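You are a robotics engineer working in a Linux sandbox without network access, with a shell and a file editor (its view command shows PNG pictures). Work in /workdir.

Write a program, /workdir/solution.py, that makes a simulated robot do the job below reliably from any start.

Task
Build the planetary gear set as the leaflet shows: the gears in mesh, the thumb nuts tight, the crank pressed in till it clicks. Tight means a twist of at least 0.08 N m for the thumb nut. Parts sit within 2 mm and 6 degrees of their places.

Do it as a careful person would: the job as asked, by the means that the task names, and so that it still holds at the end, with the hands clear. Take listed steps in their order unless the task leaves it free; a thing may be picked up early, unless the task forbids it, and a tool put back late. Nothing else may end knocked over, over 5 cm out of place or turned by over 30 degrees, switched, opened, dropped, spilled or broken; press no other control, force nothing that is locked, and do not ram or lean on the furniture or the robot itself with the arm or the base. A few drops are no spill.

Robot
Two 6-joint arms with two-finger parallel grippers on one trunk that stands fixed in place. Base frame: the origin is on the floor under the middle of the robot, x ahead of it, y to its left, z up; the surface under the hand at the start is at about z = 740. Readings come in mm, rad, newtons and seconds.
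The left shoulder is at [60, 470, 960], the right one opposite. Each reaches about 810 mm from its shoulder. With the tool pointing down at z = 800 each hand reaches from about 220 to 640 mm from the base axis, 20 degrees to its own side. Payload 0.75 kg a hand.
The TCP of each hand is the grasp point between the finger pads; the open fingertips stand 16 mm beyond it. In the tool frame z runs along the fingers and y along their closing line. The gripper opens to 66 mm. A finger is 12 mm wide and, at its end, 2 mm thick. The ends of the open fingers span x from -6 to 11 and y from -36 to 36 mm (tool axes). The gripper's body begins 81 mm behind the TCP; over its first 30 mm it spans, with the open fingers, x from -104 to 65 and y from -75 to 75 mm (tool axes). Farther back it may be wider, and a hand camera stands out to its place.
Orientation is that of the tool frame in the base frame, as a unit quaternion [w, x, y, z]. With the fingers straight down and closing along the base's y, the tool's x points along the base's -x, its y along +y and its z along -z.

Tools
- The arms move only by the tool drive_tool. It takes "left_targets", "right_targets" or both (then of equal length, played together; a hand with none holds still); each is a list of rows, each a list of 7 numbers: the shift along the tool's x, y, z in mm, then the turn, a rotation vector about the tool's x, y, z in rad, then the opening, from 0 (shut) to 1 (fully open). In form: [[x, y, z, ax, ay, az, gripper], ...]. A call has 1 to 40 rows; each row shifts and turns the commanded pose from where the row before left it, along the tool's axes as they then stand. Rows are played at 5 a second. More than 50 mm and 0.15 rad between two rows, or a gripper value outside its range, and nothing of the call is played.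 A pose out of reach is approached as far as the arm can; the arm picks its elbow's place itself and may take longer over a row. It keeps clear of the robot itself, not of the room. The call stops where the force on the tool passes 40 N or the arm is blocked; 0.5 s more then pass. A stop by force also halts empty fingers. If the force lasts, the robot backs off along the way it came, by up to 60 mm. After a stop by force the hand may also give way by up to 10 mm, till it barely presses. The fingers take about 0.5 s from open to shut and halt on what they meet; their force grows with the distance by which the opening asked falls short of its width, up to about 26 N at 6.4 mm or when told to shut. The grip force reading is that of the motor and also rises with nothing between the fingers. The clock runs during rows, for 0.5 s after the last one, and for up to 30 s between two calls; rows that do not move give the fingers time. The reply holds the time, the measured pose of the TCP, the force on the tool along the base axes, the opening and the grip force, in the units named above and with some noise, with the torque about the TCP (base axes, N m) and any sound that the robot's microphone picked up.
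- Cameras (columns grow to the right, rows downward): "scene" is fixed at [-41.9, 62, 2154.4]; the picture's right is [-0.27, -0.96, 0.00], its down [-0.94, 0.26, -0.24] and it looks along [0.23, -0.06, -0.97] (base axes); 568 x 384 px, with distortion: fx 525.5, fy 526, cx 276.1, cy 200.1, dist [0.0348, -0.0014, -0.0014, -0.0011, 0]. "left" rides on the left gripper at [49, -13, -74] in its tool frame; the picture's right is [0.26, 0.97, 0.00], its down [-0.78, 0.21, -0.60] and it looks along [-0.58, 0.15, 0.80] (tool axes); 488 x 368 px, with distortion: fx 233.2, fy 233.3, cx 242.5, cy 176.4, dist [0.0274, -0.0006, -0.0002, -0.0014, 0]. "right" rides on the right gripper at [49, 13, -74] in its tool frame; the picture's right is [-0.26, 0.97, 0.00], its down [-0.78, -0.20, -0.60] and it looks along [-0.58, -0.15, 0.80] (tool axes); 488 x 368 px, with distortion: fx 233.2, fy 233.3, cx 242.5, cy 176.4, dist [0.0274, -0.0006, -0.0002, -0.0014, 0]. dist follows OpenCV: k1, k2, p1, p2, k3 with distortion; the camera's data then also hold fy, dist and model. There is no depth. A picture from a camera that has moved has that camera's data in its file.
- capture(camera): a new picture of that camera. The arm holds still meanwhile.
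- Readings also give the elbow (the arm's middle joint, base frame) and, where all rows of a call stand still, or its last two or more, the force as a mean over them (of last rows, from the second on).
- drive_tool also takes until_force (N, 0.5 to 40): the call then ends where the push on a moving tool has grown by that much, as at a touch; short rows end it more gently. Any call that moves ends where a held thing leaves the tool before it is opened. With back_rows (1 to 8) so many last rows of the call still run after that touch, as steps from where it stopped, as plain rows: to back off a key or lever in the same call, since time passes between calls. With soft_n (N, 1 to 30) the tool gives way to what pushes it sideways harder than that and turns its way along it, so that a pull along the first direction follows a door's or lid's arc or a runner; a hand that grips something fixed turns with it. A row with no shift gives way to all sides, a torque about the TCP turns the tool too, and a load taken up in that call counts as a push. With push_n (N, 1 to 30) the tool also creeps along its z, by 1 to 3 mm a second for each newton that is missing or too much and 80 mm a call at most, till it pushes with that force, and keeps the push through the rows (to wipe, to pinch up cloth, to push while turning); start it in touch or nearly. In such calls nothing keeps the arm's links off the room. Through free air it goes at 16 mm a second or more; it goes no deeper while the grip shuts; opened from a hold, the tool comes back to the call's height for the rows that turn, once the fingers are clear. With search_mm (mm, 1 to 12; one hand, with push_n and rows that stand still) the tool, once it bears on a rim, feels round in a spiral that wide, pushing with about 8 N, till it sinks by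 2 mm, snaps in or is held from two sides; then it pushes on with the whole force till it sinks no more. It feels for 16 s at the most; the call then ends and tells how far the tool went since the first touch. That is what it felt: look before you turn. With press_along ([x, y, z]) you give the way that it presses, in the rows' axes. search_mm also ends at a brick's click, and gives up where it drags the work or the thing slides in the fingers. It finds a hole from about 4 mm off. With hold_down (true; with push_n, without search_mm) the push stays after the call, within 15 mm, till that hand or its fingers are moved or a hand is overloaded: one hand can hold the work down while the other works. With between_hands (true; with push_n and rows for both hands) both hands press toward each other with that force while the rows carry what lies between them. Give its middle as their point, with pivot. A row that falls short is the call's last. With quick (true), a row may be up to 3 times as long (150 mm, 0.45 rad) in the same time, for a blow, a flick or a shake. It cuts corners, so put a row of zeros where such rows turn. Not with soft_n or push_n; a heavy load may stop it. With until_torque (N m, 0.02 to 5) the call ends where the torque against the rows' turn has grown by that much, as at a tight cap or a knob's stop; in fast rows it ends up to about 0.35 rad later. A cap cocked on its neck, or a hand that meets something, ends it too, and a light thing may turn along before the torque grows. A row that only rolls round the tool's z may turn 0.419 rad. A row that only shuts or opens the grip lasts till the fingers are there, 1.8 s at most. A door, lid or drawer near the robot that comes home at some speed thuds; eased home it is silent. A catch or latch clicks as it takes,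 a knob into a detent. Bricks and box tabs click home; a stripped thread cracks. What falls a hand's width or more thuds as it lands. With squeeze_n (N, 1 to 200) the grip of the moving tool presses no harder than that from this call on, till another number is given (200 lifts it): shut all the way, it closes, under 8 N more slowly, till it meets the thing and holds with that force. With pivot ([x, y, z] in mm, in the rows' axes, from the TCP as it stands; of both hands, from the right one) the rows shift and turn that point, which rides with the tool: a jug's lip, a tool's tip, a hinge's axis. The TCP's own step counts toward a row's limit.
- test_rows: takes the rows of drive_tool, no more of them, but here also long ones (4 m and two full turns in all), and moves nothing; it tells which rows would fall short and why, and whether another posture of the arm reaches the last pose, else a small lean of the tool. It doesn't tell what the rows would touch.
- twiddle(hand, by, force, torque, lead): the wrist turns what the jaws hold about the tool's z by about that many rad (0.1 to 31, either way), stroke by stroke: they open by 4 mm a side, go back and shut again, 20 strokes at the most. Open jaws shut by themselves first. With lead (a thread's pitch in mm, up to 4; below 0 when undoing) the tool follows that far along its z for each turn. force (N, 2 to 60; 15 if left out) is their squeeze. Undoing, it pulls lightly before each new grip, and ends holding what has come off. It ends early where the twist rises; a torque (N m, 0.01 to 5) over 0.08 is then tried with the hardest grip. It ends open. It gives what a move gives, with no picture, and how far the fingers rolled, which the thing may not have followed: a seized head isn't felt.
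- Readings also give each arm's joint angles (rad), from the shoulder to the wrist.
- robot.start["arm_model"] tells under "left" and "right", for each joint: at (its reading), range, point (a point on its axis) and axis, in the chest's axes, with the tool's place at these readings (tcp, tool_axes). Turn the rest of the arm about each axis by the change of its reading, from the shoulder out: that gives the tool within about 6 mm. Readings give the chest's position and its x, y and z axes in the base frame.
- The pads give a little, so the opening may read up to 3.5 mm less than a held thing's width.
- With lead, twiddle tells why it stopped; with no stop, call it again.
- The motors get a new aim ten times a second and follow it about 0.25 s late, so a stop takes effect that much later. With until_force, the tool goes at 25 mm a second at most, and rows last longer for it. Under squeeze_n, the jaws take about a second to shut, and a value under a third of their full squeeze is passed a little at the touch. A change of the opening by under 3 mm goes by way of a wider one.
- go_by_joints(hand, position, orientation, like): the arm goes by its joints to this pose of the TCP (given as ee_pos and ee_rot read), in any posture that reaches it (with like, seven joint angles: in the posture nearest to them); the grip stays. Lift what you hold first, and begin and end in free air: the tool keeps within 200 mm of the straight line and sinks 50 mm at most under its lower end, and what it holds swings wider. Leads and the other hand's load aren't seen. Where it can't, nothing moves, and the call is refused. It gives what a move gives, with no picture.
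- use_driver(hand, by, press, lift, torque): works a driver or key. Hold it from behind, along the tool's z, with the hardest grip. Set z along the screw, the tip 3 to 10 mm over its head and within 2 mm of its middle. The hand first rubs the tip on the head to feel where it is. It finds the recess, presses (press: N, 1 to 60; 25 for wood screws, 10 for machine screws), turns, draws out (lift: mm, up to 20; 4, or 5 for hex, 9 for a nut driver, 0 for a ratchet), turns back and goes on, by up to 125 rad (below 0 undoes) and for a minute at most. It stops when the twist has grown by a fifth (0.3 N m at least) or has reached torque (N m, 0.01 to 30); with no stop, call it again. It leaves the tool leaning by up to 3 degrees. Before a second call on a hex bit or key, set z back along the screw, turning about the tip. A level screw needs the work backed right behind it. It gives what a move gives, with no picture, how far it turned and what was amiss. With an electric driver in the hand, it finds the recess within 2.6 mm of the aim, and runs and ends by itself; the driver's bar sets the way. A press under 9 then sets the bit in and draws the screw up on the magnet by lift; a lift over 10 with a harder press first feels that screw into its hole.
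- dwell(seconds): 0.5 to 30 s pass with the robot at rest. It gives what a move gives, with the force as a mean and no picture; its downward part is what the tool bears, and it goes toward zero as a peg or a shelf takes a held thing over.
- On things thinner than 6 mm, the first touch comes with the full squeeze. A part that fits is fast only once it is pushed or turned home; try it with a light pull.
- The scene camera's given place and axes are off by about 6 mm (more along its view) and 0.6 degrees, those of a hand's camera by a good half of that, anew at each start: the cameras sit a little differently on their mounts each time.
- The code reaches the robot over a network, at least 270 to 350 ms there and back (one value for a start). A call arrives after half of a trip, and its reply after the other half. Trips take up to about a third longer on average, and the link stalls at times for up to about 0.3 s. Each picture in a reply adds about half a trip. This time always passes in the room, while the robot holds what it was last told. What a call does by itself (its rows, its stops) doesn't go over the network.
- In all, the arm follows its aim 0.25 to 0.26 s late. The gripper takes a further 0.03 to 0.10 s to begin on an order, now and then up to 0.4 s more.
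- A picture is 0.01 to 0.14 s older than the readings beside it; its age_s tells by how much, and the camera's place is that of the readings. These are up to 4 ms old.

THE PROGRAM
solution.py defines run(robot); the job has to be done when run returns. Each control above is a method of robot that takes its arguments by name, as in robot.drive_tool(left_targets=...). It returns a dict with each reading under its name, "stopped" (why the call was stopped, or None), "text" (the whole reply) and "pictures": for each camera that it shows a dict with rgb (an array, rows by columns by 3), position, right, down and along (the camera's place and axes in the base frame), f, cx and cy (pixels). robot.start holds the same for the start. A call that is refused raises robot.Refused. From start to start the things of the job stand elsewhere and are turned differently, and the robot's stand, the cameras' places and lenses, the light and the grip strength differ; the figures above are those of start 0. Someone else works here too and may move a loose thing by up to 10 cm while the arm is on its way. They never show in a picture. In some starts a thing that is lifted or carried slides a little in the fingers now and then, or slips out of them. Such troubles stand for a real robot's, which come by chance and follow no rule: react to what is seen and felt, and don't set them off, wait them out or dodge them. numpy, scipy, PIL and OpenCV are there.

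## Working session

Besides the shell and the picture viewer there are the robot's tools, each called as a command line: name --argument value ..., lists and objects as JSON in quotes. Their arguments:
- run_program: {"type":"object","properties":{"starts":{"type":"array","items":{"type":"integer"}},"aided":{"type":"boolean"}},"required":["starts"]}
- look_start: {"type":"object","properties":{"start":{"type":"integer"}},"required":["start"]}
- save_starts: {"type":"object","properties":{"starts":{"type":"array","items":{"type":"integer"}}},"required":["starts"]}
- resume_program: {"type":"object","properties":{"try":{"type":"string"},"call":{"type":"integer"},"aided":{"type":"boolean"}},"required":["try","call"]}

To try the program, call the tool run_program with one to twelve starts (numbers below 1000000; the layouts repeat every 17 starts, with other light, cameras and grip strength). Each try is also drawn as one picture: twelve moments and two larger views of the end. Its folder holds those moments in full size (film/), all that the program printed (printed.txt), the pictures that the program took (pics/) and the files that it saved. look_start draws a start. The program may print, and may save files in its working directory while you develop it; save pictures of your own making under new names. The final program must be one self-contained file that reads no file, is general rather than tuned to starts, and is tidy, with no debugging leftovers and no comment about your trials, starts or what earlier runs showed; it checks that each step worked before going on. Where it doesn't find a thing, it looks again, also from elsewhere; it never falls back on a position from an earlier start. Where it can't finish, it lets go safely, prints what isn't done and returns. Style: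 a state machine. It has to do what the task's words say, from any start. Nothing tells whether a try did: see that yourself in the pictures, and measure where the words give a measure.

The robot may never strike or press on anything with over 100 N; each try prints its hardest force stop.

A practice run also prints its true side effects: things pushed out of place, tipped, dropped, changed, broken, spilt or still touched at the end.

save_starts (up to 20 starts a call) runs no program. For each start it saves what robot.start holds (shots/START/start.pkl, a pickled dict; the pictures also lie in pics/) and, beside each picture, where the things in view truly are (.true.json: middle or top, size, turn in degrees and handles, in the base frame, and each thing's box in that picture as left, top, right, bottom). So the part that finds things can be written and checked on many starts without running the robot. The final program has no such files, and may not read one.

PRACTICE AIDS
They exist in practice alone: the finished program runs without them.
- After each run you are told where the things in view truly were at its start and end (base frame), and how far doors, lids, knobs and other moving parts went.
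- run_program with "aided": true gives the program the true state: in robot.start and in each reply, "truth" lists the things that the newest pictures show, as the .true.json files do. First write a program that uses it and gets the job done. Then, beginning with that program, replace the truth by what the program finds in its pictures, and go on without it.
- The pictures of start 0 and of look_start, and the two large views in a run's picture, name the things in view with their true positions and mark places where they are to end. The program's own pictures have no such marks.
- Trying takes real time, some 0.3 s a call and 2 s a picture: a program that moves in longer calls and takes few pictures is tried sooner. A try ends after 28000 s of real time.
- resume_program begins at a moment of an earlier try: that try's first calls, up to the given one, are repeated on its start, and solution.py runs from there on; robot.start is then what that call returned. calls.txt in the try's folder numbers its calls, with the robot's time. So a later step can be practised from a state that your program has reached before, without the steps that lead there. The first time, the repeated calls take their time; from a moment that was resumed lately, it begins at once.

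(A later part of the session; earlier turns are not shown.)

```bash
cd /workdir && cat src/30_shapes* src/40_vision*
```

```text
# ---------------------------------------------------------------- solids

BRIGHT, DARK, COLOURED = 1, -1, 0


def circle(r, centre=(0, 0)):
    return polar(r, np.linspace(0, 2 * np.pi, int(np.clip(r * 6, 24, 150)), endpoint=False))[:, :2] + centre[:2]


def toothed(count, *flank):
    """Outline with `count` teeth; the flank lists (radius, half width) from root to tip."""
    tooth = [(r, -half / r) for r, half in flank] + [(r, half / r) for r, half in flank[::-1]]
    return np.array([polar(r, a + 2 * np.pi * k / count)[:2] for k in range(count) for r, a in tooth])


def hull(*loops):
    points = np.vstack(loops)
    return points[ConvexHull(points).vertices]


def rim(loop, z, tone):
    """Rows of point, tangent, outward direction, tone and weight along a level loop."""
    rows = []
    for a, b in zip(loop, np.roll(loop, -1, 0)):
        length = norm(b - a)
        count = int(length / 1.5) if length > 3.5 else 1
        t = (b - a) / length
        rows += [[*(a + (b - a) * (k + 0.5) / count), z, *t, 0, t[1], -t[0], 0, tone, min(1, length)]
                 for k in range(count)]
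    return np.array(rows)


def straight(a, b, outward, tone):
    a, b = np.array(a, float), np.array(b, float)
    return np.array([[*p, *unit(b - a), *outward, tone, 1] for p in np.linspace(a, b, int(norm(b - a)))[1:-1]])


class Slab:
    """A flat outline, with holes, drawn out from z0 to z1. Without a tone its edges are not looked for."""

    def __init__(self, z0, z1, outline, *holes, tone=COLOURED):
        self.z0, self.z1, self.tone = z0, z1, tone
        self.loops = [outline] + [hole[::-1] for hole in holes]
        self.centre = (outline.min(0) + outline.max(0)) / 2
        self.radius = norm(outline - self.centre).max()
        self.cell = max(0.1, self.radius / 350)
        self.half = int((self.radius + 12) / self.cell)
        mask = np.zeros((2 * self.half + 1,) * 2, np.uint8)
        cv2.fillPoly(mask, [np.round(((loop - self.centre) / self.cell + self.half) * 16).astype(np.int32)
                            for loop in self.loops], 1, shift=4)
        self.field = self.cell * (cv2.distanceTransform(1 - mask, cv2.DIST_L2, 5)
                                  - cv2.distanceTransform(mask, cv2.DIST_L2, 5) + mask)

    def flat_distance(self, xy):
        cells = np.round((xy - self.centre) / self.cell)
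        within = np.clip(cells, -self.half, self.half)
        index = within.astype(int) + self.half
        return self.field[index[..., 1], index[..., 0]] + self.cell * norm(cells - within)

    def distance(self, points):
        across = self.flat_distance(points[..., :2])
        along = np.maximum(self.z0 - points[..., 2], points[..., 2] - self.z1)
        return np.where((across > 0) & (along > 0), np.hypot(across, along), np.maximum(across, along))

    def hides(self, points, eye):
        ray = eye - points + 1e-6
        ta, tb = (self.z0 + 0.1 - points[:, 2]) / ray[:, 2], (self.z1 - 0.1 - points[:, 2]) / ray[:, 2]
        start = points[:, :2] - self.centre
        square = (ray[:, :2] ** 2).sum(1)
        nearest = -(start * ray[:, :2]).sum(1) / square
        chord = np.sqrt(np.maximum(nearest ** 2 - ((start ** 2).sum(1) - self.radius ** 2) / square, 0))
        t0 = np.maximum(np.maximum(np.minimum(ta, tb), nearest - chord), 0)
        t1 = np.minimum(np.minimum(np.maximum(ta, tb), nearest + chord), 1)
        hidden = t1 > t0
        if hidden.any():
            t = np.linspace(t0[hidden], t1[hidden], 14)[..., None]
            hidden[hidden] = self.flat_distance(points[hidden, :2] + t * ray[hidden, :2]).min(0) < -0.2
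        return hidden


class Shape:
    """A thing made of slabs, with the edges that show in pictures."""

    def __init__(self, *slabs, marks=(), creases=0.5):
        self.slabs, self.creases = slabs, creases
        self.marks = np.vstack([np.zeros((0, 11)), *marks])
        rims, facing, skin = [self.marks[:0]], [], [self.marks[:, :3]]
        for slab in slabs:
            outline = np.vstack([rim(loop, 0, 0) for loop in slab.loops])[::3, :3]
            skin += [outline + z * UP for z in np.linspace(slab.z0, slab.z1, int((slab.z1 - slab.z0) / 5) + 2)]
            for loop in slab.loops if slab.tone is not None else ():
                for z, sign in (slab.z0, -1), (slab.z1, 1):
                    rows = rim(loop, z, slab.tone)
                    beside = [rows[:, :3] + 0.3 * (a * rows[:, 6:9] + b * sign * UP) for a, b in ((1, -1), (1, 1), (-1, 1))]
                    rims.append(rows[(self.distance(np.array(beside)) > 0).all(0)])
                    facing += [sign] * len(rims[-1])
        self.rims, self.facing, self.skin = np.vstack(rims), np.array(facing), np.vstack(skin)
        self.height = self.skin[:, 2].max()
        self.radius = norm(self.skin[:, :2]).max()
        self.middle = (self.skin.min(0) + self.skin.max(0)) / 2
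        self.size = norm(self.skin - self.middle).max()

    def distance(self, points):
        return np.min([slab.distance(points) for slab in self.slabs], 0)

    def hides(self, points, eye):
        ray = unit(points - eye)
        near = norm(np.cross(ray, self.middle - eye)) < self.size
        if near.any():
            near[near] = np.any([slab.hides(points[near], eye) for slab in self.slabs], 0)
        return near

    def edges(self, eye):
        """Rows as in rim(), for the edges that face an eye."""
        rims = self.rims.copy()
        wall_shows = ((eye - rims[:, :3]) * rims[:, 6:9]).sum(1) > 0
        face_shows = (eye[2] - rims[:, 2]) * self.facing > 0
        rims[:, 8] = self.facing
        rims[wall_shows & face_shows, 9:] *= [0, self.creases]
        rows = [self.marks, rims[(wall_shows | face_shows) & (rims[:, 10] > 0)]]
        for slab in self.slabs:
            if slab.tone is None or slab.z1 - slab.z0 < 3:
                continue
            heights = np.linspace(slab.z0 + 0.7, slab.z1 - 0.7, int((slab.z1 - slab.z0) / 2) + 1)
            for loop in slab.loops:
                after = unit(np.roll(loop, -1, 0) - loop)[:, ::-1] * [1, -1]
                before = np.roll(after, 1, 0)
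                sight = eye[:2] - loop
                grazed = (sight * after).sum(1) * (sight * before).sum(1) < 0
                grazed &= before[:, 0] * after[:, 1] > before[:, 1] * after[:, 0]
                rows += [[[*loop[k], z, *UP, *(after[k] + before[k]), 0, slab.tone, 1] for z in heights]
                         for k in np.flatnonzero(grazed)]
        return np.vstack(rows)


class Body:
    def __init__(self, shape, pose):
        self.shape, self.pose = shape, pose

    @property
    def middle(self):
        return self.pose(self.shape.middle)

    def distance(self, points):
        return self.shape.distance(self.pose.inv()(points))

    def hides(self, points, eye):
        local = self.pose.inv()
        return self.shape.hides(local(points), local(eye))

    def edges(self, eye):
        rows = self.shape.edges(self.pose.inv()(eye))
        return np.c_[self.pose(rows[:, :3]), rows[:, 3:6] @ self.pose.R.T, rows[:, 6:9] @ self.pose.R.T, rows[:, 9:]]


class Assembly:
    """A shape with bodies on it whose edges count as its own."""

    def __init__(self, shape, bodies):
        self.members, self.middle, self.size, self.hides = [shape, *bodies], shape.middle, shape.size, shape.hides

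    def edges(self, eye):
        return np.vstack([member.edges(eye) for member in self.members])


# ---------------------------------------------------------------- seeing

# One finger by sections: z, x from and to, y from and to (y counts from the half gap).
FINGER = np.array([[15.6, -1.9, 7.9, 0, 2], [-14, -13.5, 13.9, 2.9, 15.2], [-30, -20.5, 17.5, 4.5, 21],
                   [-45, -29, 26, 6, 25], [-78, -27, 27, 5, 26]])
FINGER_FACES = np.unique(ConvexHull([(x, y, s[0]) for s in FINGER[:4] for x in s[1:3] for y in s[3:]])
                         .equations.round(4), axis=0)
BLOAT = 0.3  # px by which blur and glare make a thing look wider or narrower
SWELL = 0.25  # mm by which its size may differ from its shape's


def camera_pose(picture):
    axes = np.array([picture["right"], picture["down"], picture["along"]], float).T
    return Pose(picture["position"], Rotation.from_matrix(axes).as_matrix())


class View:
    """A picture with the true pose of its camera and, for a hand camera, of the tool."""

    def __init__(self, picture, camera, tool=None, gap=0.0):
        self.picture, self.camera, self.tool, self.gap = picture, camera, tool, gap
        self.image = picture["rgb"].astype(np.float32)
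        self.focal = np.array([picture["f"], picture.get("fy", picture["f"])])
        self.centre = np.array([picture["cx"], picture["cy"]])
        self.lens = np.array(picture.get("dist", np.zeros(5)), float)

    def project(self, points):
        local = (np.asarray(points, float) - self.camera.p) @ self.camera.R
        x, y = np.moveaxis(np.clip(local[..., :2] / np.maximum(local[..., 2:], 1), -3, 3), -1, 0)
        k1, k2, p1, p2, k3 = self.lens
        r = x * x + y * y
        gain = 1 + r * (k1 + r * (k2 + r * k3))
        return np.stack([x * gain + 2 * p1 * x * y + p2 * (r + 2 * x * x),
                         y * gain + p1 * (r + 2 * y * y) + 2 * p2 * x * y], -1) * self.focal + self.centre

    def ray(self, pixel):
        flat = ((np.array(pixel, float) - self.centre) / self.focal).reshape(-1, 1, 2)
        flat = cv2.undistortPoints(flat, np.eye(3), self.lens).reshape(np.shape(pixel))
        return flat @ self.camera.R[:, :2].T + self.camera.R[:, 2]

    def on_level(self, pixel, z):
        ray = self.ray(pixel)
        return self.camera.p + ray * (z - self.camera.p[2]) / np.minimum(ray[..., 2:], -1e-3)

    def sample(self, pixels, image=None):
        found = cv2.remap(self.image if image is None else image, pixels.reshape(len(pixels), -1, 2).astype(np.float32),
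                          None, cv2.INTER_CUBIC, borderMode=cv2.BORDER_REPLICATE)
        return found.reshape(pixels.shape[:-1] + found.shape[2:])

    def sees(self, points, bodies=()):
        pixels = self.project(points)
        seen = ((pixels > 2) & (pixels < np.array(self.image.shape[1::-1]) - 3)).all(1)
        if self.tool is not None:
            local = self.tool.inv()
            for mirror in [1, 1, 1], [1, -1, 1]:
                start, end = ((local(p) * mirror - [0, self.gap / 2, 0]) @ FINGER_FACES[:, :3].T + FINGER_FACES[:, 3] - 0.7
                              for p in (points, self.camera.p))
                cross = start / (start - end + 1e-9)
                seen &= np.where(end < start, cross, 0).max(1, initial=0) > np.where(end < start, 1, cross).min(1, initial=1)
        for body in bodies:
            seen[seen] = ~body.hides(points[seen], self.camera.p)
        return seen

    def outline(self, body, others):
        """The visible edge rows of a body, their pixels and their outward directions in the picture."""
        rows = body.edges(self.camera.p)
        rows = rows[self.sees(rows[:, :3], [body, *others])]
        pixels = self.project(rows[:, :3])
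        across = unit(self.project(rows[:, :3] + 0.1 * rows[:, 3:6]) - pixels)[:, ::-1] * [1, -1]
        across[((self.project(rows[:, :3] + 0.1 * rows[:, 6:9]) - pixels) * across).sum(1) < 0] *= -1
        return rows, pixels, across

    def find_edges(self, pixels, across, tones, window):
        """How far the nearest strong edge lies from each pixel, and how sure that is."""
        steps = np.arange(-window - 1, window + 1.01, 0.5)
        along = across[:, ::-1] * [1, -1]
        colours = self.sample(pixels[:, None, None] + steps[:, None, None] * across[:, None, None]
                              + np.array([[-1], [0], [1]]) * along[:, None, None]).mean(2)
        fall = colours[:, :-2] - colours[:, 2:]
        fall = np.where(tones[:, None] == 0, norm(fall) / 1.73, np.maximum(fall.mean(2) * tones[:, None], 0))
        peaks = fall[:, 1:-1] * (fall[:, 1:-1] >= fall[:, 2:]) * (fall[:, 1:-1] > fall[:, :-2])
        best = (peaks * np.exp(-0.5 * (steps[2:-2] / (0.7 * window)) ** 2)).argmax(1) + 1
        a, b, c = (fall[np.arange(len(fall)), best + k] for k in (-1, 0, 1))
        found = peaks.max(1) > 0
        offsets = steps[best + 1] + found * 0.25 * (a - c) / np.minimum(a - 2 * b + c, -1e-6)
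        return offsets, found * np.clip((b - 2) / 8, 0, 1)

    @cached_property
    def colours(self):
        """Hue in degrees, saturation and value, with the table as white."""
        pixels = self.image[::4, ::4].reshape(-1, 3)
        white = np.median(pixels[pixels.min(1) >= 0.75 * np.percentile(pixels.min(1), 97)], 0)
        return cv2.cvtColor(cv2.GaussianBlur(self.image, (0, 0), 0.7) / np.maximum(white, 1), cv2.COLOR_RGB2HSV)

    def slopes(self, blur):
        """The picture's gradient, levelled off so that all clear edges count alike."""
        smooth = cv2.GaussianBlur(self.image, (0, 0), blur)
        slope = np.stack([cv2.Sobel(smooth, -1, 1, 0), cv2.Sobel(smooth, -1, 0, 1)], -1) / 8
        slope = np.take_along_axis(slope, norm(slope).argmax(2)[..., None, None], 2)[:, :, 0]
        return slope / (norm(slope)[..., None] + 4 / blur)


def firmness(shift, turn, axes=np.eye(3)):
    """Information matrix for a pose known within `shift` mm and `turn` degrees along the given axes."""
    spread = np.r_[np.broadcast_to(shift, 3), np.broadcast_to(turn, 3) * DEG]
    frame = np.kron(np.eye(2), axes)
    return frame @ np.diag(spread ** -2.0) @ frame.T


class Fit:
    """Draws a body onto its edges in a view. The prior holds it to `anchor`, turning about `pivot`."""

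    def __init__(self, view, body, prior, others=(), windows=(5, 3, 2, 1.5), anchor=None, pivot=None):
        body = Body(body.shape, body.pose)
        pivot = Pose(body.shape.middle if pivot is None else pivot)
        anchor = (anchor or body.pose) @ pivot
        self.quality, self.support, self.information = 0.0, 0.0, np.zeros((6, 6))
        for window in windows:
            rows, pixels, across = view.outline(body, others)
            if len(rows) < 10:
                self.quality = 0.0
                break
            offsets, weights = view.find_edges(pixels, across, rows[:, 9], window)
            weights = weights * rows[:, 10]
            here = body.pose @ pivot
            pull = np.stack([((view.project(rows[:, :3] + step) - pixels) * across).sum(1) * 100
                             for step in np.eye(3) / 100], 1)
            swell = ((rows[:, :3] - body.middle) * pull).sum(1) / body.shape.size
            J = np.c_[pull, np.cross(rows[:, :3] - here.p, pull), np.full(len(rows), BLOAT), SWELL * swell]
            trust = min(1, 40 / max(weights.sum(), 1)) / (0.13 * window) ** 2
            strain, step = np.r_[prior @ difference(anchor, here), 0, 0], np.zeros(8)
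            for _ in range(6):
                weighted = J.T * (trust * weights / (1 + ((offsets - J @ step) / (0.25 * window)) ** 2))
                gain = weighted @ J + np.diag([0] * 6 + [1, 1])
                step = np.linalg.solve(gain + np.pad(prior, (0, 2)), weighted @ offsets + strain)
            self.information = gain[:6, :6] - gain[:6, 6:] @ np.linalg.solve(gain[6:, 6:], gain[6:, :6])
            body.pose = body.pose.turned(rot(step[3:6]), here.p).moved(step[:3])
            self.support = weights[np.abs(offsets - J @ step) < 0.7].sum()
            self.quality = self.support / rows[:, 10].sum()
        self.pose = body.pose


def search(view, shape, poses, span, others=(), level=True, keep=3):
    """The best few of the poses, each shifted by up to `span` mm to where its outline matches the picture."""
    scale = view.focal[0] / norm(poses[0](shape.middle) - view.camera.p)
    stride = 2 if shape.size * scale > 30 else 1
    reach = int(min(span * scale, 60) / stride + 1) * stride
    slopes = np.pad(view.slopes(0.5 + 0.6 * stride), ((reach, reach), (reach, reach), (0, 0)))
    found = []
    for pose in poses:
        rows, pixels, across = view.outline(Body(shape, pose), others)
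        if len(rows) < 10:
            continue
        chosen = np.linspace(0, len(rows) - 1, min(len(rows), 150)).astype(int)
        score = 0
        for (x, y), normal, (tone, weight) in zip(pixels[chosen].round().astype(int),
                                                  across[chosen].astype(np.float32), rows[chosen, 9:]):
            match = slopes[y:y + 2 * reach + 1:stride, x:x + 2 * reach + 1:stride] @ normal
            score = score + weight * (-tone * match if tone else np.abs(match))
        middle = pose(shape.middle)
        pixel = view.project(middle) + stride * np.array(np.unravel_index(score.argmax(), score.shape))[::-1] - reach
        if level:
            there = view.on_level(pixel, middle[2])
        else:
            there = view.camera.p + unit(view.ray(pixel)) * norm(middle - view.camera.p)
        found.append((score.max() / (rows[chosen, 10].sum() + 5), pose.moved(there - middle)))
    return [pose for _, pose in sorted(found, key=lambda item: -item[0])[:keep]]
```

```bash
cd /workdir && cat src/50_parts* src/60_eye* src/70_bench*
```

```text
# ---------------------------------------------------------------- the gear set

STUDS = polar(30, np.arange(3) * 120 * DEG)
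PINS = polar(65.5, (60 + np.arange(3) * 120) * DEG)
CENTRE = np.zeros((1, 3))
STUD_TOP, PIN_TOP, PLATE_TOP = 70.7, 39.5, 16.0

BASE = Shape(
    Slab(0.3, PLATE_TOP, circle(81.85), tone=DARK),
    *[Slab(PLATE_TOP, STUD_TOP, circle(3.6, s), tone=None) for s in STUDS],
    *[Slab(58.5, 69.6, circle(4, s), tone=BRIGHT) for s in STUDS],
    *[Slab(PLATE_TOP, 38.5, circle(4, p), tone=None) for p in PINS],
    marks=[rim(circle(11.2), PLATE_TOP, DARK), *[rim(circle(6, s), 17.9, BRIGHT) for s in STUDS],
           *[rim(circle(3.87, p), 38.5, BRIGHT) for p in PINS]],
    creases=0)

TRAY_TOP, PEG_TOP = 6.0, 13.0
TRAY_PEGS = np.array([[-48.5, y, PEG_TOP] for y in (-67.5, -22.5, 22.5, 67.5)])
TRAY = Shape(
    Slab(0, TRAY_TOP, np.array([[-71.5, -89], [71.5, -89], [71.5, 89], [-71.5, 89]]), tone=DARK),
    *[Slab(TRAY_TOP, PEG_TOP, circle(3, peg), tone=None) for peg in TRAY_PEGS],
    *[Slab(TRAY_TOP, 11, circle(2, (0.5, y)), tone=None) for y in TRAY_PEGS[1:, 1]],
    Slab(TRAY_TOP, 18, circle(11, (0.5, -67.5)), tone=None),
    Slab(TRAY_TOP, 29, circle(11, (53, 40.5)), tone=None),
    Slab(TRAY_TOP, 52, circle(4, (53, -1.5)), tone=None),
    marks=[rim(circle(4.3, (0.5, -67.5)), 18, DARK), rim(circle(5.2, (53, 40.5)), 29, DARK)],
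    creases=0)


def hue_test(hue, width):
    return lambda h, s, v: (np.abs(wrap(h - hue, 360)) < width) & (s > 0.33) & (s * v > 0.05)


class Kind:
    """A sort of part. Its frame has z up, as assembled, and the origin under its axis.

    colour: test on hue, saturation and value, taken relative to the table
    period: the turn about z, in degrees, after which it looks the same (0: round)
    rests:  the directions in which gravity points when it lies still; the first `usual` ones are tried first
    grips:  (point that the fingertips pinch along x, width there)
    gear:   whether its second slab has teeth, which are left out of the guide that shows where the base is
    """

    def __init__(self, name, shape, colour, period, rests, grips, coloured=True, usual=1, gear=False):
        self.name, self.shape, self.colour, self.coloured, self.gear = name, shape, colour, coloured, gear
        self.guide = Shape(shape.slabs[0], *shape.slabs[2:]) if gear else shape
        self.period, self.grips, self.usual = period * DEG, grips, usual
        self.rests = [Rotation.align_vectors([-UP], [unit(down)])[0].as_matrix() for down in rests]

    def lying(self, spot, R):
        """Its pose when it lies turned by R with its middle over a spot."""
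        middle = R @ self.shape.middle
        return Pose(spot - [middle[0], middle[1], (self.shape.skin @ R[2]).min()], R)

    def poses(self, spot, unusual=False):
        """The ways in which it may lie at a spot."""
        for R in self.rests if unusual else self.rests[:self.usual]:
            period = self.period if abs(R[2, 2]) > 0.99 else 2 * np.pi
            for yaw in np.linspace(0, period, max(4, round(period / (15 * DEG))) if period else 1, endpoint=False):
                yield self.lying(spot, rot_z(yaw) @ R)


UPRIGHT, INVERTED, ON_SIDE = (0, 0, -1), (0, 0, 1), (0, 1, 0)

BEARING = Kind(
    "ball bearing",
    Shape(Slab(0, 6.5, circle(11), circle(4), tone=None), creases=0,
          marks=[rim(circle(11), 6.6, COLOURED), rim(circle(8.96), 7, DARK), rim(circle(6), 6.6, BRIGHT)]),
    lambda h, s, v: s < 0.4, 0, [UPRIGHT, ON_SIDE], [((0, 0, 5.6), 22)], coloured=False)
RING = Kind(
    "ring gear",
    Shape(Slab(0, 13.8, circle(56.3), circle(50.8)), Slab(1.2, 12, circle(53), toothed(48, (50.8, 2), (47, 0.75)))),
    hue_test(224, 20), 7.5, [UPRIGHT], [((51.4, 0, 6), 9.3)], gear=True)
ROLLER = Kind(
    "guide roller",
    Shape(Slab(0, 11.9, circle(9), circle(4.3)), Slab(11.9, 20.9, circle(13.55), circle(4.3))),
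    hue_test(123, 35), 0, [UPRIGHT, ON_SIDE, INVERTED, (0, 1, -0.38)], [((0, 0, 17.3), 27)])
PLANET = Kind(
    "planet gear",
    Shape(Slab(0, 1.55, circle(15), circle(11), tone=None),
          Slab(1.55, 11.6, toothed(18, (15.55, 1.02), (17.6, 1.4), (19.62, 0.48)), circle(11)),
          Slab(7.75, 23.1, circle(14), circle(7.14))),
    hue_test(50, 14), 20, [UPRIGHT, ON_SIDE, INVERTED, (0, 1, 0.48)], [((0, 0, 19), 28)], gear=True)
SUN = Kind(
    "sun gear",
    Shape(Slab(0, 6, circle(3.9)), Slab(7.85, 17.5, toothed(12, (9.4, 1.07), (11.6, 1.33), (13.54, 0.41))),
          Slab(6, 35, circle(9)), Slab(35, 46.8, circle(9), circle(5.13))),
    hue_test(1, 13), 30, [UPRIGHT, (0, 1, 0.15), INVERTED], [((0, 0, 38), 18), ((0, 0, 43), 18)], gear=True)
SLEEVE = Kind(
    "spacer sleeve", Shape(Slab(0, 25.6, circle(6.5), circle(4.17)), marks=[rim(circle(4.17), 25.4, DARK)]),
    lambda h, s, v: (s < 0.25) & (v > 0.55), 0, [UPRIGHT, ON_SIDE], [((0, 0, 22), 13)], coloured=False)
SPIDER = Kind(
    "spider plate",
    Shape(Slab(0, 8.9, circle(18), circle(9.5)),
          *[Slab(0, 8.9, hull(circle(9, (30, 0)), [(12, 9), (12, -9)]) @ rot_z(-heading(s))[:2, :2], circle(4.4, s))
            for s in STUDS]),
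    hue_test(25, 11), 120, [UPRIGHT], [((10.5, 0, 6), 57)])
NUT = Kind(
    "thumb nut",
    Shape(Slab(0, 2.2, circle(8), tone=None), Slab(2.2, 14, toothed(12, (11.27, 2.6), (11.94, 1)), tone=DARK),
          marks=[rim(circle(5.78), 14, BRIGHT)], creases=0),
    lambda h, s, v: (v < 0.75) & (s < 0.33) | hue_test(38, 15)(h, s, v), 30, [UPRIGHT, ON_SIDE], [((0, 0, 7), 23.8)],
    coloured=False)
CRANK = Kind(
    "crank",
    Shape(Slab(0, 1.4, circle(3.3)), Slab(1.4, 12, circle(4.7)), Slab(12, 32, circle(7.8)),
          Slab(32, 42, hull(circle(10.9), circle(8, (42, 0)))),
          Slab(42, 60, circle(7, (42, 0))), Slab(60, 61.9, circle(5, (42, 0)))),
    hue_test(274, 25), 360, [(0.09, 1, 0), (0.09, -1, 0), (-0.38, 0, 0.92), (0.56, 0, -0.83)],
    [((42, 0, 53), 14), ((0, 0, 22), 15.6)], usual=4)

KINDS = [RING, PLANET, ROLLER, SUN, SPIDER, CRANK, NUT, BEARING, SLEEVE]

# The leaflet's steps. `entry` and `seat` are the heights at which a part first meets its place and at which it is home.
Step = namedtuple("Step", "kind site entry seat")
STEPS = [Step(kind, site, entry, seat) for kind, sites, entry, seat in [
    (BEARING, STUDS, STUD_TOP, 18), (BEARING, CENTRE, PLATE_TOP, 11), (RING, CENTRE, 19, 16.2), (ROLLER, PINS, PIN_TOP, 19.3),
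    (PLANET, STUDS, 30.5, 17.8), (SUN, CENTRE, 25, 11.8), (SLEEVE, STUDS, STUD_TOP, 25), (SPIDER, CENTRE, STUD_TOP, 50.7),
    (NUT, STUDS, STUD_TOP, 59.7), (CRANK, CENTRE, 58.8, 46.8)] for site in sites]


# ---------------------------------------------------------------- hand cameras and their calibration

def finger_edges(gap):
    lines = [((-1.88, 0, 15.62), (-16.44, 4.01, -25), (-1, -1, 0)), ((-1.88, 0, 15.62), (7.88, 0, 15.62), (0, -1, 1)),
             ((7.88, 2, 15.62), (13.86, 14.92, -14), (1, 0, 1))]
    return Shape(marks=[straight(*(np.array(line) + [[0, gap / 2, 0]] * np.array([[1], [1], [0]])) * [1, side, 1], DARK)
                        for line in lines for side in (1, -1)])


class Eye:
    """The camera on one hand."""

    def __init__(self, arm):
        self.arm = arm
        self.stated = self.mount = arm.pose.inv() @ camera_pose(arm.robot.start["pictures"][arm.side])

    def tool(self, picture):
        return self.arm.forward(picture["reading"] + self.arm.offsets)

    def view(self, picture):
        tool = self.tool(picture)
        return View(picture, tool @ self.mount, tool, picture["gap"])

    def look(self):
        arm = self.arm
        picture = arm.robot.capture(camera=arm.side)["pictures"][arm.side]
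        return self.view(dict(picture, eye=self, reading=arm.reading, gap=arm.gap))


def renewed(views):
    """The same pictures under the latest calibration."""
    return [view.picture["eye"].view(view.picture) for view in views]


class Calibration:
    """Finds joint offsets and the mounts of arms and cameras from things on the table and from the fingers."""

    SPREAD = np.r_[np.array([0.8, 0.5, 0.6, 2, 1.8, 2.5]) * DEG, 3, 3, 3, np.full(3, 0.3 * DEG), 5, 2, 2, np.full(2, 0.25 * DEG)]

    def __init__(self, eyes):
        self.eyes = eyes
        self.errors = np.zeros(2 * len(self.SPREAD))
        self.stands = np.zeros((0, 3))
        self.sightings = []

    def stand(self, index):
        x, y, yaw = self.stands[index]
        return Pose([x, y, TABLE], rot_z(yaw))

    def new_stand(self, pose):
        """Registers a thing that stands still on the table."""
        self.stands = np.vstack([self.stands, [pose.p[0], pose.p[1], heading(pose.R[:, 0])]])
        return len(self.stands) - 1

    def record(self, view, fit, pivot, stand, doubt=0):
        spread = np.linalg.inv(fit.information + firmness(50, 30)) + np.linalg.inv(firmness(0.15, 0.08)) + doubt
        self.sightings.append((view.picture, view.camera.inv() @ fit.pose @ Pose(pivot), Pose(pivot),
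                               np.linalg.cholesky(np.linalg.inv(spread)).T, stand))

    def add_base(self, view, stand):
        """Uses a picture if the base is found in it."""
        first = all(sighting[-1] != stand for sighting in self.sightings)
        seen = sum(s[0]["eye"] is view.picture["eye"] and s[-1] is not None for s in self.sightings)
        turns = range(0, 120, 6) if first else (-6, -3, 0, 3, 6) if seen < 3 else (0,)
        guesses = search(view, BASE, [self.stand(stand) @ Pose(R=rot_z(a * DEG)) for a in turns], 50 if seen < 3 else 20)
        fits = [Fit(view, Body(BASE, pose), firmness(15, 5), windows=(12, 8, 5, 3, 2, 1.5)) for pose in guesses]
        fit = max(fits, key=lambda f: f.support, default=None)
        if fit is None or fit.quality < 0.6 or fit.support < 100:
            return False
        if first:
            self.stands[stand, 2] = heading(fit.pose.R[:, 0])
        self.record(view, fit, BASE.middle, stand)
        fingers = Fit(View(view.picture, view.camera), Body(finger_edges(view.gap), view.tool), firmness(3, 0.4),
                      windows=(25, 15, 8, 4, 2, 1.5) if seen < 2 else (6, 3, 2, 1.5), pivot=np.zeros(3))
        if fingers.quality > 0.75:
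            self.record(view, fingers, np.zeros(3), None)
        self.solve()
        return True

    def add_landmark(self, body, views):
        """Uses the direction, and nothing else, in which a small upright thing shows in the views."""
        prior = firmness(3, (0.1, 0.1, 3))
        fits = [(view, Fit(view, body, prior, windows=(4, 2, 1.5))) for view in views]
        fits = [(view, fit) for view, fit in fits if fit.quality > 0.55]
        if len(fits) > 1:
            stand = self.new_stand(body.pose)
            for view, fit in fits:
                ray = np.r_[unit(body.middle - view.camera.p), 0, 0, 0]
                fit.information += firmness(50, 0.1)
                self.record(view, fit, body.shape.middle, stand, 100 * np.outer(ray, ray) + np.diag([0, 0, 0, 1, 1, 1]))

    def misfit(self, values):
        self.errors, self.stands = values[:len(self.errors)].copy(), values[len(self.errors):].reshape(-1, 3).copy()
        for eye, own in zip(self.eyes, self.errors.reshape(2, -1) * self.SPREAD):
            eye.arm.offsets, eye.mount = own[:6], eye.stated.turned(rot(own[9:12]), eye.stated.p).moved(own[6:9])
            eye.arm.shoulder = eye.arm.nominal @ Pose(own[12:15], rot([*own[15:], 0]))
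        seen, expected = [], []
        tools = {id(picture): picture for picture, *_ in self.sightings}
        tools = {key: picture["eye"].tool(picture) for key, picture in tools.items()}
        for picture, in_camera, pivot, _, stand in self.sightings:
            seen.append(tools[id(picture)] @ picture["eye"].mount @ in_camera)
            expected.append((tools[id(picture)] if stand is None else self.stand(stand)) @ pivot)
        misses = np.c_[[a.p - b.p for a, b in zip(seen, expected)], rot_log([a.R @ b.R.T for a, b in zip(seen, expected)])]
        misses = np.einsum("nij,nj->ni", [sighting[3] for sighting in self.sightings], misses)
        return np.r_[self.errors, (misses / (1 + norm(misses)[:, None] ** 2 / 25) ** 0.25).ravel(), self.stands.ravel() * 1e-6]

    def solve(self):
        start = np.r_[self.errors, self.stands.ravel()]
        self.misfit(least_squares(self.misfit, start, method="lm", ftol=1e-3, x_scale="jac").x)


# ---------------------------------------------------------------- the bench

def box_points(low, high, spacing):
    """Points on the faces of a box."""
    axes = [np.linspace(a, b, int((b - a) / spacing) + 2) for a, b in zip(low, high)]
    points = np.stack(np.meshgrid(*axes), -1).reshape(-1, len(low))
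    return points[((points == low) | (points == high)).any(1)]


def finger_points():
    rings, z = [], FINGER[0, 0]
    while z > FINGER[-1, 0]:
        x0, x1, y0, y1 = (np.interp(-z, -FINGER[:, 0], FINGER[:, k]) for k in range(1, 5))
        spacing = 3 + 0.04 * (FINGER[0, 0] - z)
        rings += [[x, y, z] for x, y in box_points((x0, y0), (x1, y1), spacing)]
        z -= spacing
    return np.array(rings)


FINGER_POINTS = finger_points()
GRIPPER_POINTS = np.vstack([box_points((-104, -75, -111), (65, 75, -81), 13), box_points((25, -38, -81), (65, 38, -68), 13),
                            box_points((-25, -75, -81), (25, 75, -75), 13), box_points((-70, -45, -240), (70, 45, -130), 30)])
PAD, FINGERTIP = np.array([3.0, 0.0, 13.0]), np.array([3.0, 0.0, 15.6])
TRUNK = Body(Shape(Slab(800, 835, np.array([[-100, -600], [183, -600], [183, 600], [-100, 600]]), tone=None),
                   *[Slab(835, top, circle(r, at), tone=None) for at in SHOULDER.values() for r, top in ((110, 850), (70, 1000))]),
             Pose())


class Part(Body):
    def __init__(self, kind, pose):
        super().__init__(kind.shape, pose)
        self.kind = kind


class Bench:
    """What is known to lie where."""

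    def __init__(self):
        self.base = self.tray = self.leaflet = None
        self.loose, self.fitted = [], []

    def bodies(self, without=None):
        everything = [TRUNK, self.base, self.tray, self.leaflet, *self.loose, *self.fitted]
        return [body for body in everything if body is not None and body is not without]

    def missing(self, kind):
        return sum(step.kind is kind for step in STEPS) - sum(part.kind is kind for part in self.loose + self.fitted)

    def put_base(self, pose):
        change, self.base.pose = pose @ self.base.pose.inv(), pose
        for part in self.fitted:
            part.pose = change @ part.pose

    def under(self, spot, kind):
        """The point on which a part would stand at a spot."""
        height = 0.0
        if self.tray is not None:
            local = self.tray.pose.inv()(spot)[:2]
            if kind is BEARING and norm(TRAY_PEGS[:, :2] - local).min() < 15:
                height = PEG_TOP
            elif TRAY.slabs[0].flat_distance(local) < 0:
                height = TRAY_TOP
        return np.array([spot[0], spot[1], TABLE + height])

    def room(self, points, without=None, enough=12.0):
        """The least distance between points and anything on the bench, up to `enough`."""
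        least = min(enough, points[:, 2].min() - TABLE + 2)
        for body in self.bodies(without):
            near = norm(points - body.middle) < body.shape.size + least
            if near.any():
                least = min(least, body.distance(points[near]).min())
        return least

    def clearance(self, tool, gap, without=None):
        finger = FINGER_POINTS + [0, gap / 2, 0]
        return min(self.room(tool(np.vstack([finger, finger * [1, -1, 1]])), without),
                   self.room(tool(GRIPPER_POINTS), without, 18) - 6)


class Hand:
    """An arm with its camera and its load, moving clear of what is on the bench."""

    def __init__(self, robot, side, bench):
        self.arm, self.side, self.bench = Arm(robot, side), side, bench
        self.eye = Eye(self.arm)
        self.sign = np.sign(SHOULDER[side][1])
        self.load = self.hold = None
        self.other = None
        self.parked = False

    def clearance(self, tool, gap):
        least = self.bench.clearance(tool, gap)
        return min(least, self.bench.room((tool @ self.hold)(self.load.shape.skin))) if self.load else least

    def route(self, goal, gap):
        """Joint angles that lead up, across at the lowest clear height, and down to the goal."""
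        arm, start = self.arm, self.arm.pose
        for height in np.arange(min(start.p[2], goal.p[2]), 1060, 15):
            ends = [arm.within_reach(pose.moved(UP * max(0, height - pose.p[2]))) for pose in (start, goal)]
            first, last = (arm.inverse(pose) for pose in ends)
            fine = [arm.forward(q) for q in np.linspace(first, last, 9)]
            change = np.array([difference(a, b) for a, b in zip(fine, fine[1:])])
            count = int(8 * max(norm(change[:, :3]).max() / 44, norm(change[:, 3:]).max() / 0.135)) + 1
            across = [arm.forward(q) for q in np.linspace(first, last, 3 * count + 1)]
            across = [arm.within_reach(pose.moved(UP * (z - pose.p[2])))
                      for pose, z in zip(across, np.linspace(ends[0].p[2], ends[1].p[2], len(across)))]
            if all(self.clearance(pose, max(gap, arm.gap)) > 11 for pose in across):
                break
        up = arm.line(start, ends[0], 110) if ends[0].p[2] > start.p[2] + 1 else []
        down = arm.line(ends[1], goal, 110) if ends[1].p[2] > goal.p[2] + 1 else []
        return up + up[-1:], [arm.inverse(pose) for pose in across[3::3]] + [last] * bool(down) + down

    def travel(self, goal, gap=None):
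        """Goes to a pose through free air, with the other arm out of the way."""
        self.other.park()
        self.parked = False
        self.go(goal, gap)

    def go(self, goal, gap=None):
        gap = self.arm.opening if gap is None else gap
        up, onward = self.route(goal, gap)
        self.arm.follow(up + onward, gap, gentle=True, keep=len(up) + 2 * bool(up))

    def park(self):
        if not self.parked:
            self.go(Pose([270, self.sign * 500, 980], tool_axes(0)))
            self.arm.synchronise()
            self.parked = True

    def viewpoint(self, point, distance, yaw=0.0, lean=0.0, side=0.0):
        """A tool pose whose camera sees a point just short of the fingertips; yaw counts from straight out."""
        out = heading(point - SHOULDER[self.side])
        R = rot(polar(side * DEG, out)) @ tool_axes(out + yaw * DEG, lean * DEG)
        return self.arm.within_reach(Pose(point - R @ [49 - 0.41 * distance, 0, 0.91 * distance - 74], R))

    def look(self, tool=None, gap=FULL_GAP):
        if tool is not None:
            self.travel(tool, gap)
        return self.eye.look()
```

```bash
cd /workdir && cat src/75_search* src/80_plan*
```

```text
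# ---------------------------------------------------------------- finding things

CELL = 4.0
GRID = np.stack(np.meshgrid(np.arange(180, 800, CELL), np.arange(-600, 600, CELL), [0.0], indexing="ij"), -1)[:, :, 0]


def top_view(views, z):
    """Saturation and value on a level plane, as most of the views show them; 0 where none does."""
    points = GRID + z * UP
    colours = np.array([view.sample(view.project(points), view.colours)[..., 1:] for view in views])
    unseen = np.array([~view.sees(points.reshape(-1, 3), [TRUNK]).reshape(GRID.shape[:2]) for view in views])
    return np.moveaxis(np.ma.median(np.ma.array(colours, mask=np.stack([unseen] * 2, -1)), 0).filled(0), -1, 0)


def best_patch(mask, outline):
    """Where on the grid a mask is most like an outline with nothing round it, and how much."""
    half = int(norm(outline).max() * 1.3 / CELL)
    inner, outer = (cv2.fillPoly(np.zeros((2 * half + 1,) * 2, np.float32),
                                 [np.round(outline[:, ::-1] * size / CELL + half).astype(np.int32)], 1) for size in (1, 1.25))
    score = cv2.filter2D(mask.astype(np.float32), -1, inner / inner.sum() - (outer - inner) / (outer - inner).sum())
    return score.max(), GRID.reshape(-1, 3)[score.argmax()]


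def find_base(views):
    _, value = top_view(views, TABLE + PLATE_TOP)
    score, spot = best_patch((value > 0) & (value < 0.55), BASE.slabs[0].loops[0])
    return Pose(spot + TABLE * UP) if score > 0.45 else None


def find_tray(views, bench):
    _, value = top_view(views, TABLE + TRAY_TOP)
    shade = np.clip((0.95 - value) / 0.15, 0, 1) * (value > 0.3) * (bench.base.distance(GRID + (TABLE + 9) * UP) > 5)
    outline = TRAY.slabs[0].loops[0]
    patches = [(*best_patch(shade, outline @ rot_z(-yaw)[:2, :2]), yaw) for yaw in np.arange(0, 180, 5) * DEG]
    _, spot, yaw = max(patches, key=lambda patch: patch[0])
    poses = [Pose(spot + TABLE * UP, rot_z(yaw + flip)) for flip in np.arange(4) * np.pi / 2]
    stocked = Shape(*TRAY.slabs, marks=[TRAY.marks] + [BEARING.shape.marks + np.r_[peg, np.zeros(8)] for peg in TRAY_PEGS], creases=0)
    views = sorted(views, key=lambda view: -view.sees(poses[0](TRAY.skin)).mean() / norm(view.camera.p - poses[0].p) ** 0.3)
    fits = [Fit(view, Body(stocked, pose), firmness((5, 5, 0.3), (0.2, 0.2, 4)), [bench.base], (12, 8, 5, 3, 2, 1.5))
            for view in views[:3] for pose in search(view, stocked, poses, 30, keep=2)]
    fits = [fit for fit in fits if fit.quality > 0.5]
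    return Body(TRAY, max(fits, key=lambda fit: fit.support).pose) if fits else None


def find_tabletop(views, bench):
    """For each grid cell, how far it lies inside the part of the table that is seen to be free to use."""
    saturation, value = top_view(views, TABLE)
    surface = ((value > 0.62) & (saturation < 0.3)).astype(np.uint8)
    things = np.vstack([body.pose(body.shape.skin) for body in bench.bodies(TRUNK) if body is not bench.leaflet])
    cv2.fillPoly(surface, [np.round((hull(things[:, :2]) - GRID[0, 0, :2]) / CELL).astype(np.int32)[:, ::-1]], 1)
    surface = cv2.morphologyEx(surface, cv2.MORPH_CLOSE, np.ones((5, 5)))
    surface[(GRID[..., :2] < things[:, :2].min(0) - 20).any(-1) | (GRID[..., :2] > things[:, :2].max(0) + 20).any(-1)] = 0
    if bench.leaflet:
        surface[bench.leaflet.pose.inv()(GRID + TABLE * UP)[..., 2] < 0] = 0
    return CELL * cv2.distanceTransform(np.pad(surface, 1), cv2.DIST_L2, 5)[1:-1, 1:-1]


def printed_points(views):
    """Points that are recognised in two of the views."""
    sift, matcher = cv2.SIFT_create(500), cv2.BFMatcher(crossCheck=True)
    features = []
    for view in views:
        keys, looks = sift.detectAndCompute(cv2.cvtColor(view.picture["rgb"], cv2.COLOR_RGB2GRAY), None)
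        if len(keys) > 10:
            rays = unit(view.ray([key.pt for key in keys]))
            free = view.sees(view.camera.p + 200 * rays)
            features += [(view.camera.p, rays[free], looks[free])] * bool(free.any())
    points = [np.zeros((0, 3))]
    for (a, rays_a, looks_a), (b, rays_b, looks_b) in combinations(features, 2):
        if 80 < norm(a - b) < 300:
            pairs = np.array([(m.queryIdx, m.trainIdx) for m in matcher.match(looks_a, looks_b)])
            u, v = rays_a[pairs[:, 0]], rays_b[pairs[:, 1]]
            normal = np.cross(u, v)
            depth = (np.cross(b - a, v) * normal).sum(1) / (normal ** 2).sum(1)
            met = (np.abs(unit(normal) @ (b - a)) < 2.5) & (norm(normal) > 0.15) & (depth > 120) & (depth < 800)
            points.append((a + u * depth[:, None])[met])
    return np.vstack(points)


def find_leaflet(views):
    """The leaflet as a board through the printed points that lie above the table."""
    points = printed_points(views)
    points = points[points[:, 2] > TABLE + 25]
    if len(points) < 20:
        return None
    a, b, c = points[np.random.default_rng(0).integers(len(points), size=(3, 1500))]
    normals = unit(np.cross(b - a, c - a))
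    flat = np.abs(points @ normals.T - (a * normals).sum(1)) < 3
    flat &= (np.abs(normals[:, 2]) < 0.8) & (norm(normals) > 0.5)
    points = points[flat[:, flat.sum(0).argmax()]]
    if len(points) < 20:
        return None
    normal = np.linalg.svd(points - points.mean(0), full_matrices=False)[2][2]
    normal *= np.sign(normal[2])
    along = unit(np.cross(UP, normal))
    slope = np.cross(normal, along)
    foot = points.mean(0) - slope * (points[:, 2].mean() - TABLE) / slope[2]
    left, right = np.sort((points - foot) @ along)[[1, -2]] + [-30, 30]
    board = Slab(-25, 2, np.array([[left, -5], [right, -5], [right, 330], [left, 330]]), tone=None)
    return Body(Shape(board), Pose(foot, np.c_[along, slope, normal]))


def blobs(view, mask):
    """Middle pixel, area and wholeness of each patch of a mask."""
    count, _, stats, middles = cv2.connectedComponentsWithStats(mask.astype(np.uint8))
    for (x, y, width, height, area), middle in zip(stats[1:], middles[1:]):
        yield middle, area, 0 < x < mask.shape[1] - width and 0 < y < mask.shape[0] - height


def hints(view, bench):
    """Places in a view that may show a loose part: (promise, view, pixel, kinds that it could be)."""
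    hue, saturation, value = np.moveaxis(view.colours, -1, 0)
    around = cv2.morphologyEx(value, cv2.MORPH_CLOSE, np.ones((45, 45)))
    masks = [(kind.colour(hue, saturation, value), [kind], 120) for kind in KINDS if kind.coloured]
    masks.append((value < 0.55 * around, [kind for kind in KINDS if not kind.coloured], 12))
    masks.append((value < 0.8 * cv2.morphologyEx(value, cv2.MORPH_CLOSE, np.ones((15, 15))), [SLEEVE], 12))
    for mask, kinds, least in masks:
        for pixel, area, whole in blobs(view, mask):
            spot = view.on_level(pixel, TABLE + 12)
            distance = norm(spot - view.camera.p)
            size = area * (distance / view.focal[0]) ** 2
            if least < size < 6 * max(kind.shape.size for kind in kinds) ** 2 and distance < 480 and spot[0] > 170:
                yield -distance - 200 * (not whole) - 2000 * (SLEEVE in kinds) - 1000 * (kinds == [SLEEVE]), view, pixel, kinds
    for top in bench.tray.pose(TRAY_PEGS + 7 * UP) if bench.tray else ():
        if view.sees(top[None])[0]:
            yield -norm(top - view.camera.p) - 1000, view, view.project(top), [BEARING]


def likeness(view, kind, fit, others):
    """How well a fitted part matches the picture in edges and colour, from 0 to 1."""
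    rows, pixels, across = view.outline(Body(kind.shape, fit.pose), others)
    if fit.support < 15 or len(rows) < 10:
        return 0.0
    inside = view.colours[tuple(np.round(pixels - across).astype(int).T[::-1])]
    return fit.quality * min(1.0, kind.colour(*inside.T).mean() / 0.6)


def resting(pose, shift=3.0):
    """What is known of a part that lies on something, before it is looked at."""
    if abs(pose.R[2, 2]) > 0.99:
        return firmness((shift, shift, 0.25), (0.2, 0.2, 8))
    return firmness((shift, shift, 2), (8, 8, 10))


def locate(view, bench, kind, poses, span, without=None):
    """The best match for a part near the poses, and its likeness."""
    others = bench.bodies(without)
    fits = [Fit(view, Body(kind.shape, pose), resting(pose), others, (3, 2, 1.5) if abs(pose.R[2, 2]) > 0.99 else (8, 5, 5, 3, 2, 1.5))
            for pose in search(view, kind.shape, poses, span, others, keep=4)]
    most = max([fit.support for fit in fits] + [1])
    return max([(likeness(view, kind, fit, others) * (fit.support / most) ** 0.3, Part(kind, fit.pose)) for fit in fits],
               key=lambda match: match[0], default=(0.0, None))


def visible_share(view, body, others):
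    """How much of a body's outline shows in a view."""
    points = body.edges(view.camera.p)[::4, :3]
    points = points[~body.hides(points, view.camera.p)]
    return view.sees(points, others).mean() if len(points) else 0.0


def confirmation(views, bench, part):
    """The mean likeness of a part in the three views that show its place best."""
    others = bench.bodies(part)
    near = sorted((view for view in views if view.sees(part.middle[None])[0]), key=lambda v: norm(v.camera.p - part.middle))
    scores = []
    for view in near:
        if len(scores) < 3 and visible_share(view, part, others) > (0.5 if part.kind.coloured else 0.7):
            scores.append(locate(view, bench, part.kind, [part.pose], 2, part)[0])
    return (sum(scores) + 0.1) / (len(scores) + 0.3)


def identify(views, bench, view, pixel, kind, unusual):
    """A part of the kind at a pixel and how sure that is, or (0, None)."""
    spot = view.on_level(pixel, TABLE + (20 if kind is BEARING and not unusual else min(kind.shape.height, 25) * (0.6 if kind.coloured else 0.9)))
    score, part = locate(view, bench, kind, list(kind.poses(bench.under(spot, kind), unusual)), 0.7 * kind.shape.size + 3)
    if score < 0.42 or bench.room(part.pose(part.shape.skin)) < -3 or visible_share(view, part, bench.bodies()) < 0.5:
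        return 0.0, None
    if any(other.kind is not RING and norm((other.middle - part.middle)[:2]) < 12 for other in bench.loose):
        return 0.0, None
    part.view = view
    return confirmation(views, bench, part), part


def find_parts(views, bench, sought=KINDS, unusual=False):
    """Adds the parts that are missing, as far as the views show them."""
    wanted = {kind: bench.missing(kind) * (kind in sought) for kind in KINDS}
    found = []
    for _, view, pixel, kinds in sorted((h for view in views for h in hints(view, bench)), key=lambda hint: -hint[0]):
        open_kinds = [kind for kind in kinds if sum(score > 0.6 and part.kind is kind for score, part in found) < wanted[kind]]
        if not open_kinds:
            continue
        sight = np.array([view.on_level(pixel, TABLE + z) for z in range(18 if kinds == [BEARING] else 9, 70, 3)])
        explained = any(body.distance(sight).min() < 2.5 for body in bench.bodies()) or any(
            part.kind in kinds and norm(sight - part.middle).min() < part.shape.size for part in bench.loose)
        if explained or not view.sees(sight[:1], [TRUNK, *filter(None, [bench.leaflet])])[0]:
            continue
        matches = [identify(views, bench, view, pixel, kind, unusual) for kind in open_kinds]
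        score, part = max(matches, key=lambda match: match[0], default=(0.0, None))
        if score > 0.45:
            part.score = score
            found.append((score, part))
            bench.loose.append(part)
    for _, part in sorted(found, key=lambda match: match[0]):
        if bench.missing(part.kind) < 0:
            bench.loose.remove(part)
            print('   dropped', part.kind.name, round(part.score, 2))


# ---------------------------------------------------------------- choosing grips

Plan = namedtuple("Plan", "cost hand grasp width opening")
TURNS = np.arange(0, 360, 15) * DEG


def spun(pose, angles):
    return [pose @ Pose(R=rot_z(a)) for a in angles]


def lean_of(tool):
    return math.acos(min(1.0, max(-1.0, -tool.R[2, 2])))


class Planner:
    """Chooses hand, grip and tool poses for taking one part somewhere."""

    def __init__(self, hands, bench, part):
        self.hands, self.bench, self.part, self.kind = hands, bench, part, part.kind

    def best(self, hand, tools, gap):
        """The cost and the number of the best of some tool poses, each to be reached from above."""
        arm, best = hand.arm, (np.inf, None)
        for strain, k in sorted((arm.strain(tool), k) for k, tool in enumerate(tools)):
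            if strain >= best[0] - 0.3:
                break
            above = tools[k].moved(70 * UP)
            room = self.bench.clearance(tools[k], gap, self.part)
            if room > 0.4 and arm.strain(above) < np.inf and self.bench.clearance(above, gap, self.part) > 0.4:
                best = min(best, (strain + max(0, 3 / room - 0.6), k), key=lambda option: option[0])
        return best

    def grasps(self, source, target, upright):
        """Tool poses in the part's frame, with their cost and the part's width, that suit both ends of the way."""
        for (point, width), side, lean in product(self.kind.grips, (1, -1), [0] if upright else range(-180, 180, 5)):
            if side < 0 and point[0] == 0 and self.kind is not CRANK and abs(target.R[2, 2]) > 0.99:
                continue
            grasp = Pose(point, tool_axes(side * np.pi / 2, lean * DEG)) @ Pose(-PAD * [not upright, 1, 1])
            leans = lean_of(target @ grasp), min(lean_of(frame @ grasp) for frame in self.frames(source)[:2])
            finger = FINGER_POINTS + [0, width / 2 + 1.5, 0]
            if max(leans) < 58 * DEG and self.kind.shape.distance(grasp(np.vstack([finger, finger * [1, -1, 1]]))).min() > 0.5:
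                yield 2 * (leans[0] ** 2 + leans[1] ** 2), grasp, width

    def frames(self, pose):
        """The turns of a part about its axis that offer the fingers the same grips."""
        if self.kind.period > 1:
            return spun(pose, np.arange(0, 6.28, self.kind.period))
        if abs(pose.R[2, 2]) > 0.95:
            return spun(pose, TURNS)
        return spun(pose, math.atan2(-pose.R[2, 0], pose.R[2, 1]) + np.array([0, np.pi]))

    def transfer(self, source, targets, upright=False):
        """The best plan for taking the part from one pose to any of the targets, or None."""
        best = Plan(np.inf, None, None, 0, 0)
        frames = [frame for frame in self.frames(source) if abs(frame.R[2, 0]) < 0.6]
        for cost, grasp, width in sorted(self.grasps(source, targets[0], upright), key=lambda option: option[0]):
            for hand in self.hands if cost < best.cost - 0.2 else ():
                for spare in 12, 6:
                    opening = min(FULL_GAP, width + spare)
                    pick, k = self.best(hand, [frame @ grasp for frame in frames], opening)
                    if pick < 2:
                        break
                if cost + pick < best.cost:
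                    total = cost + pick + self.best(hand, [target @ grasp for target in targets], width + 3)[0]
                    if total < best.cost:
                        best = Plan(total, hand, source.inv() @ frames[k] @ grasp, width, opening)
        return best if best.hand else None
```

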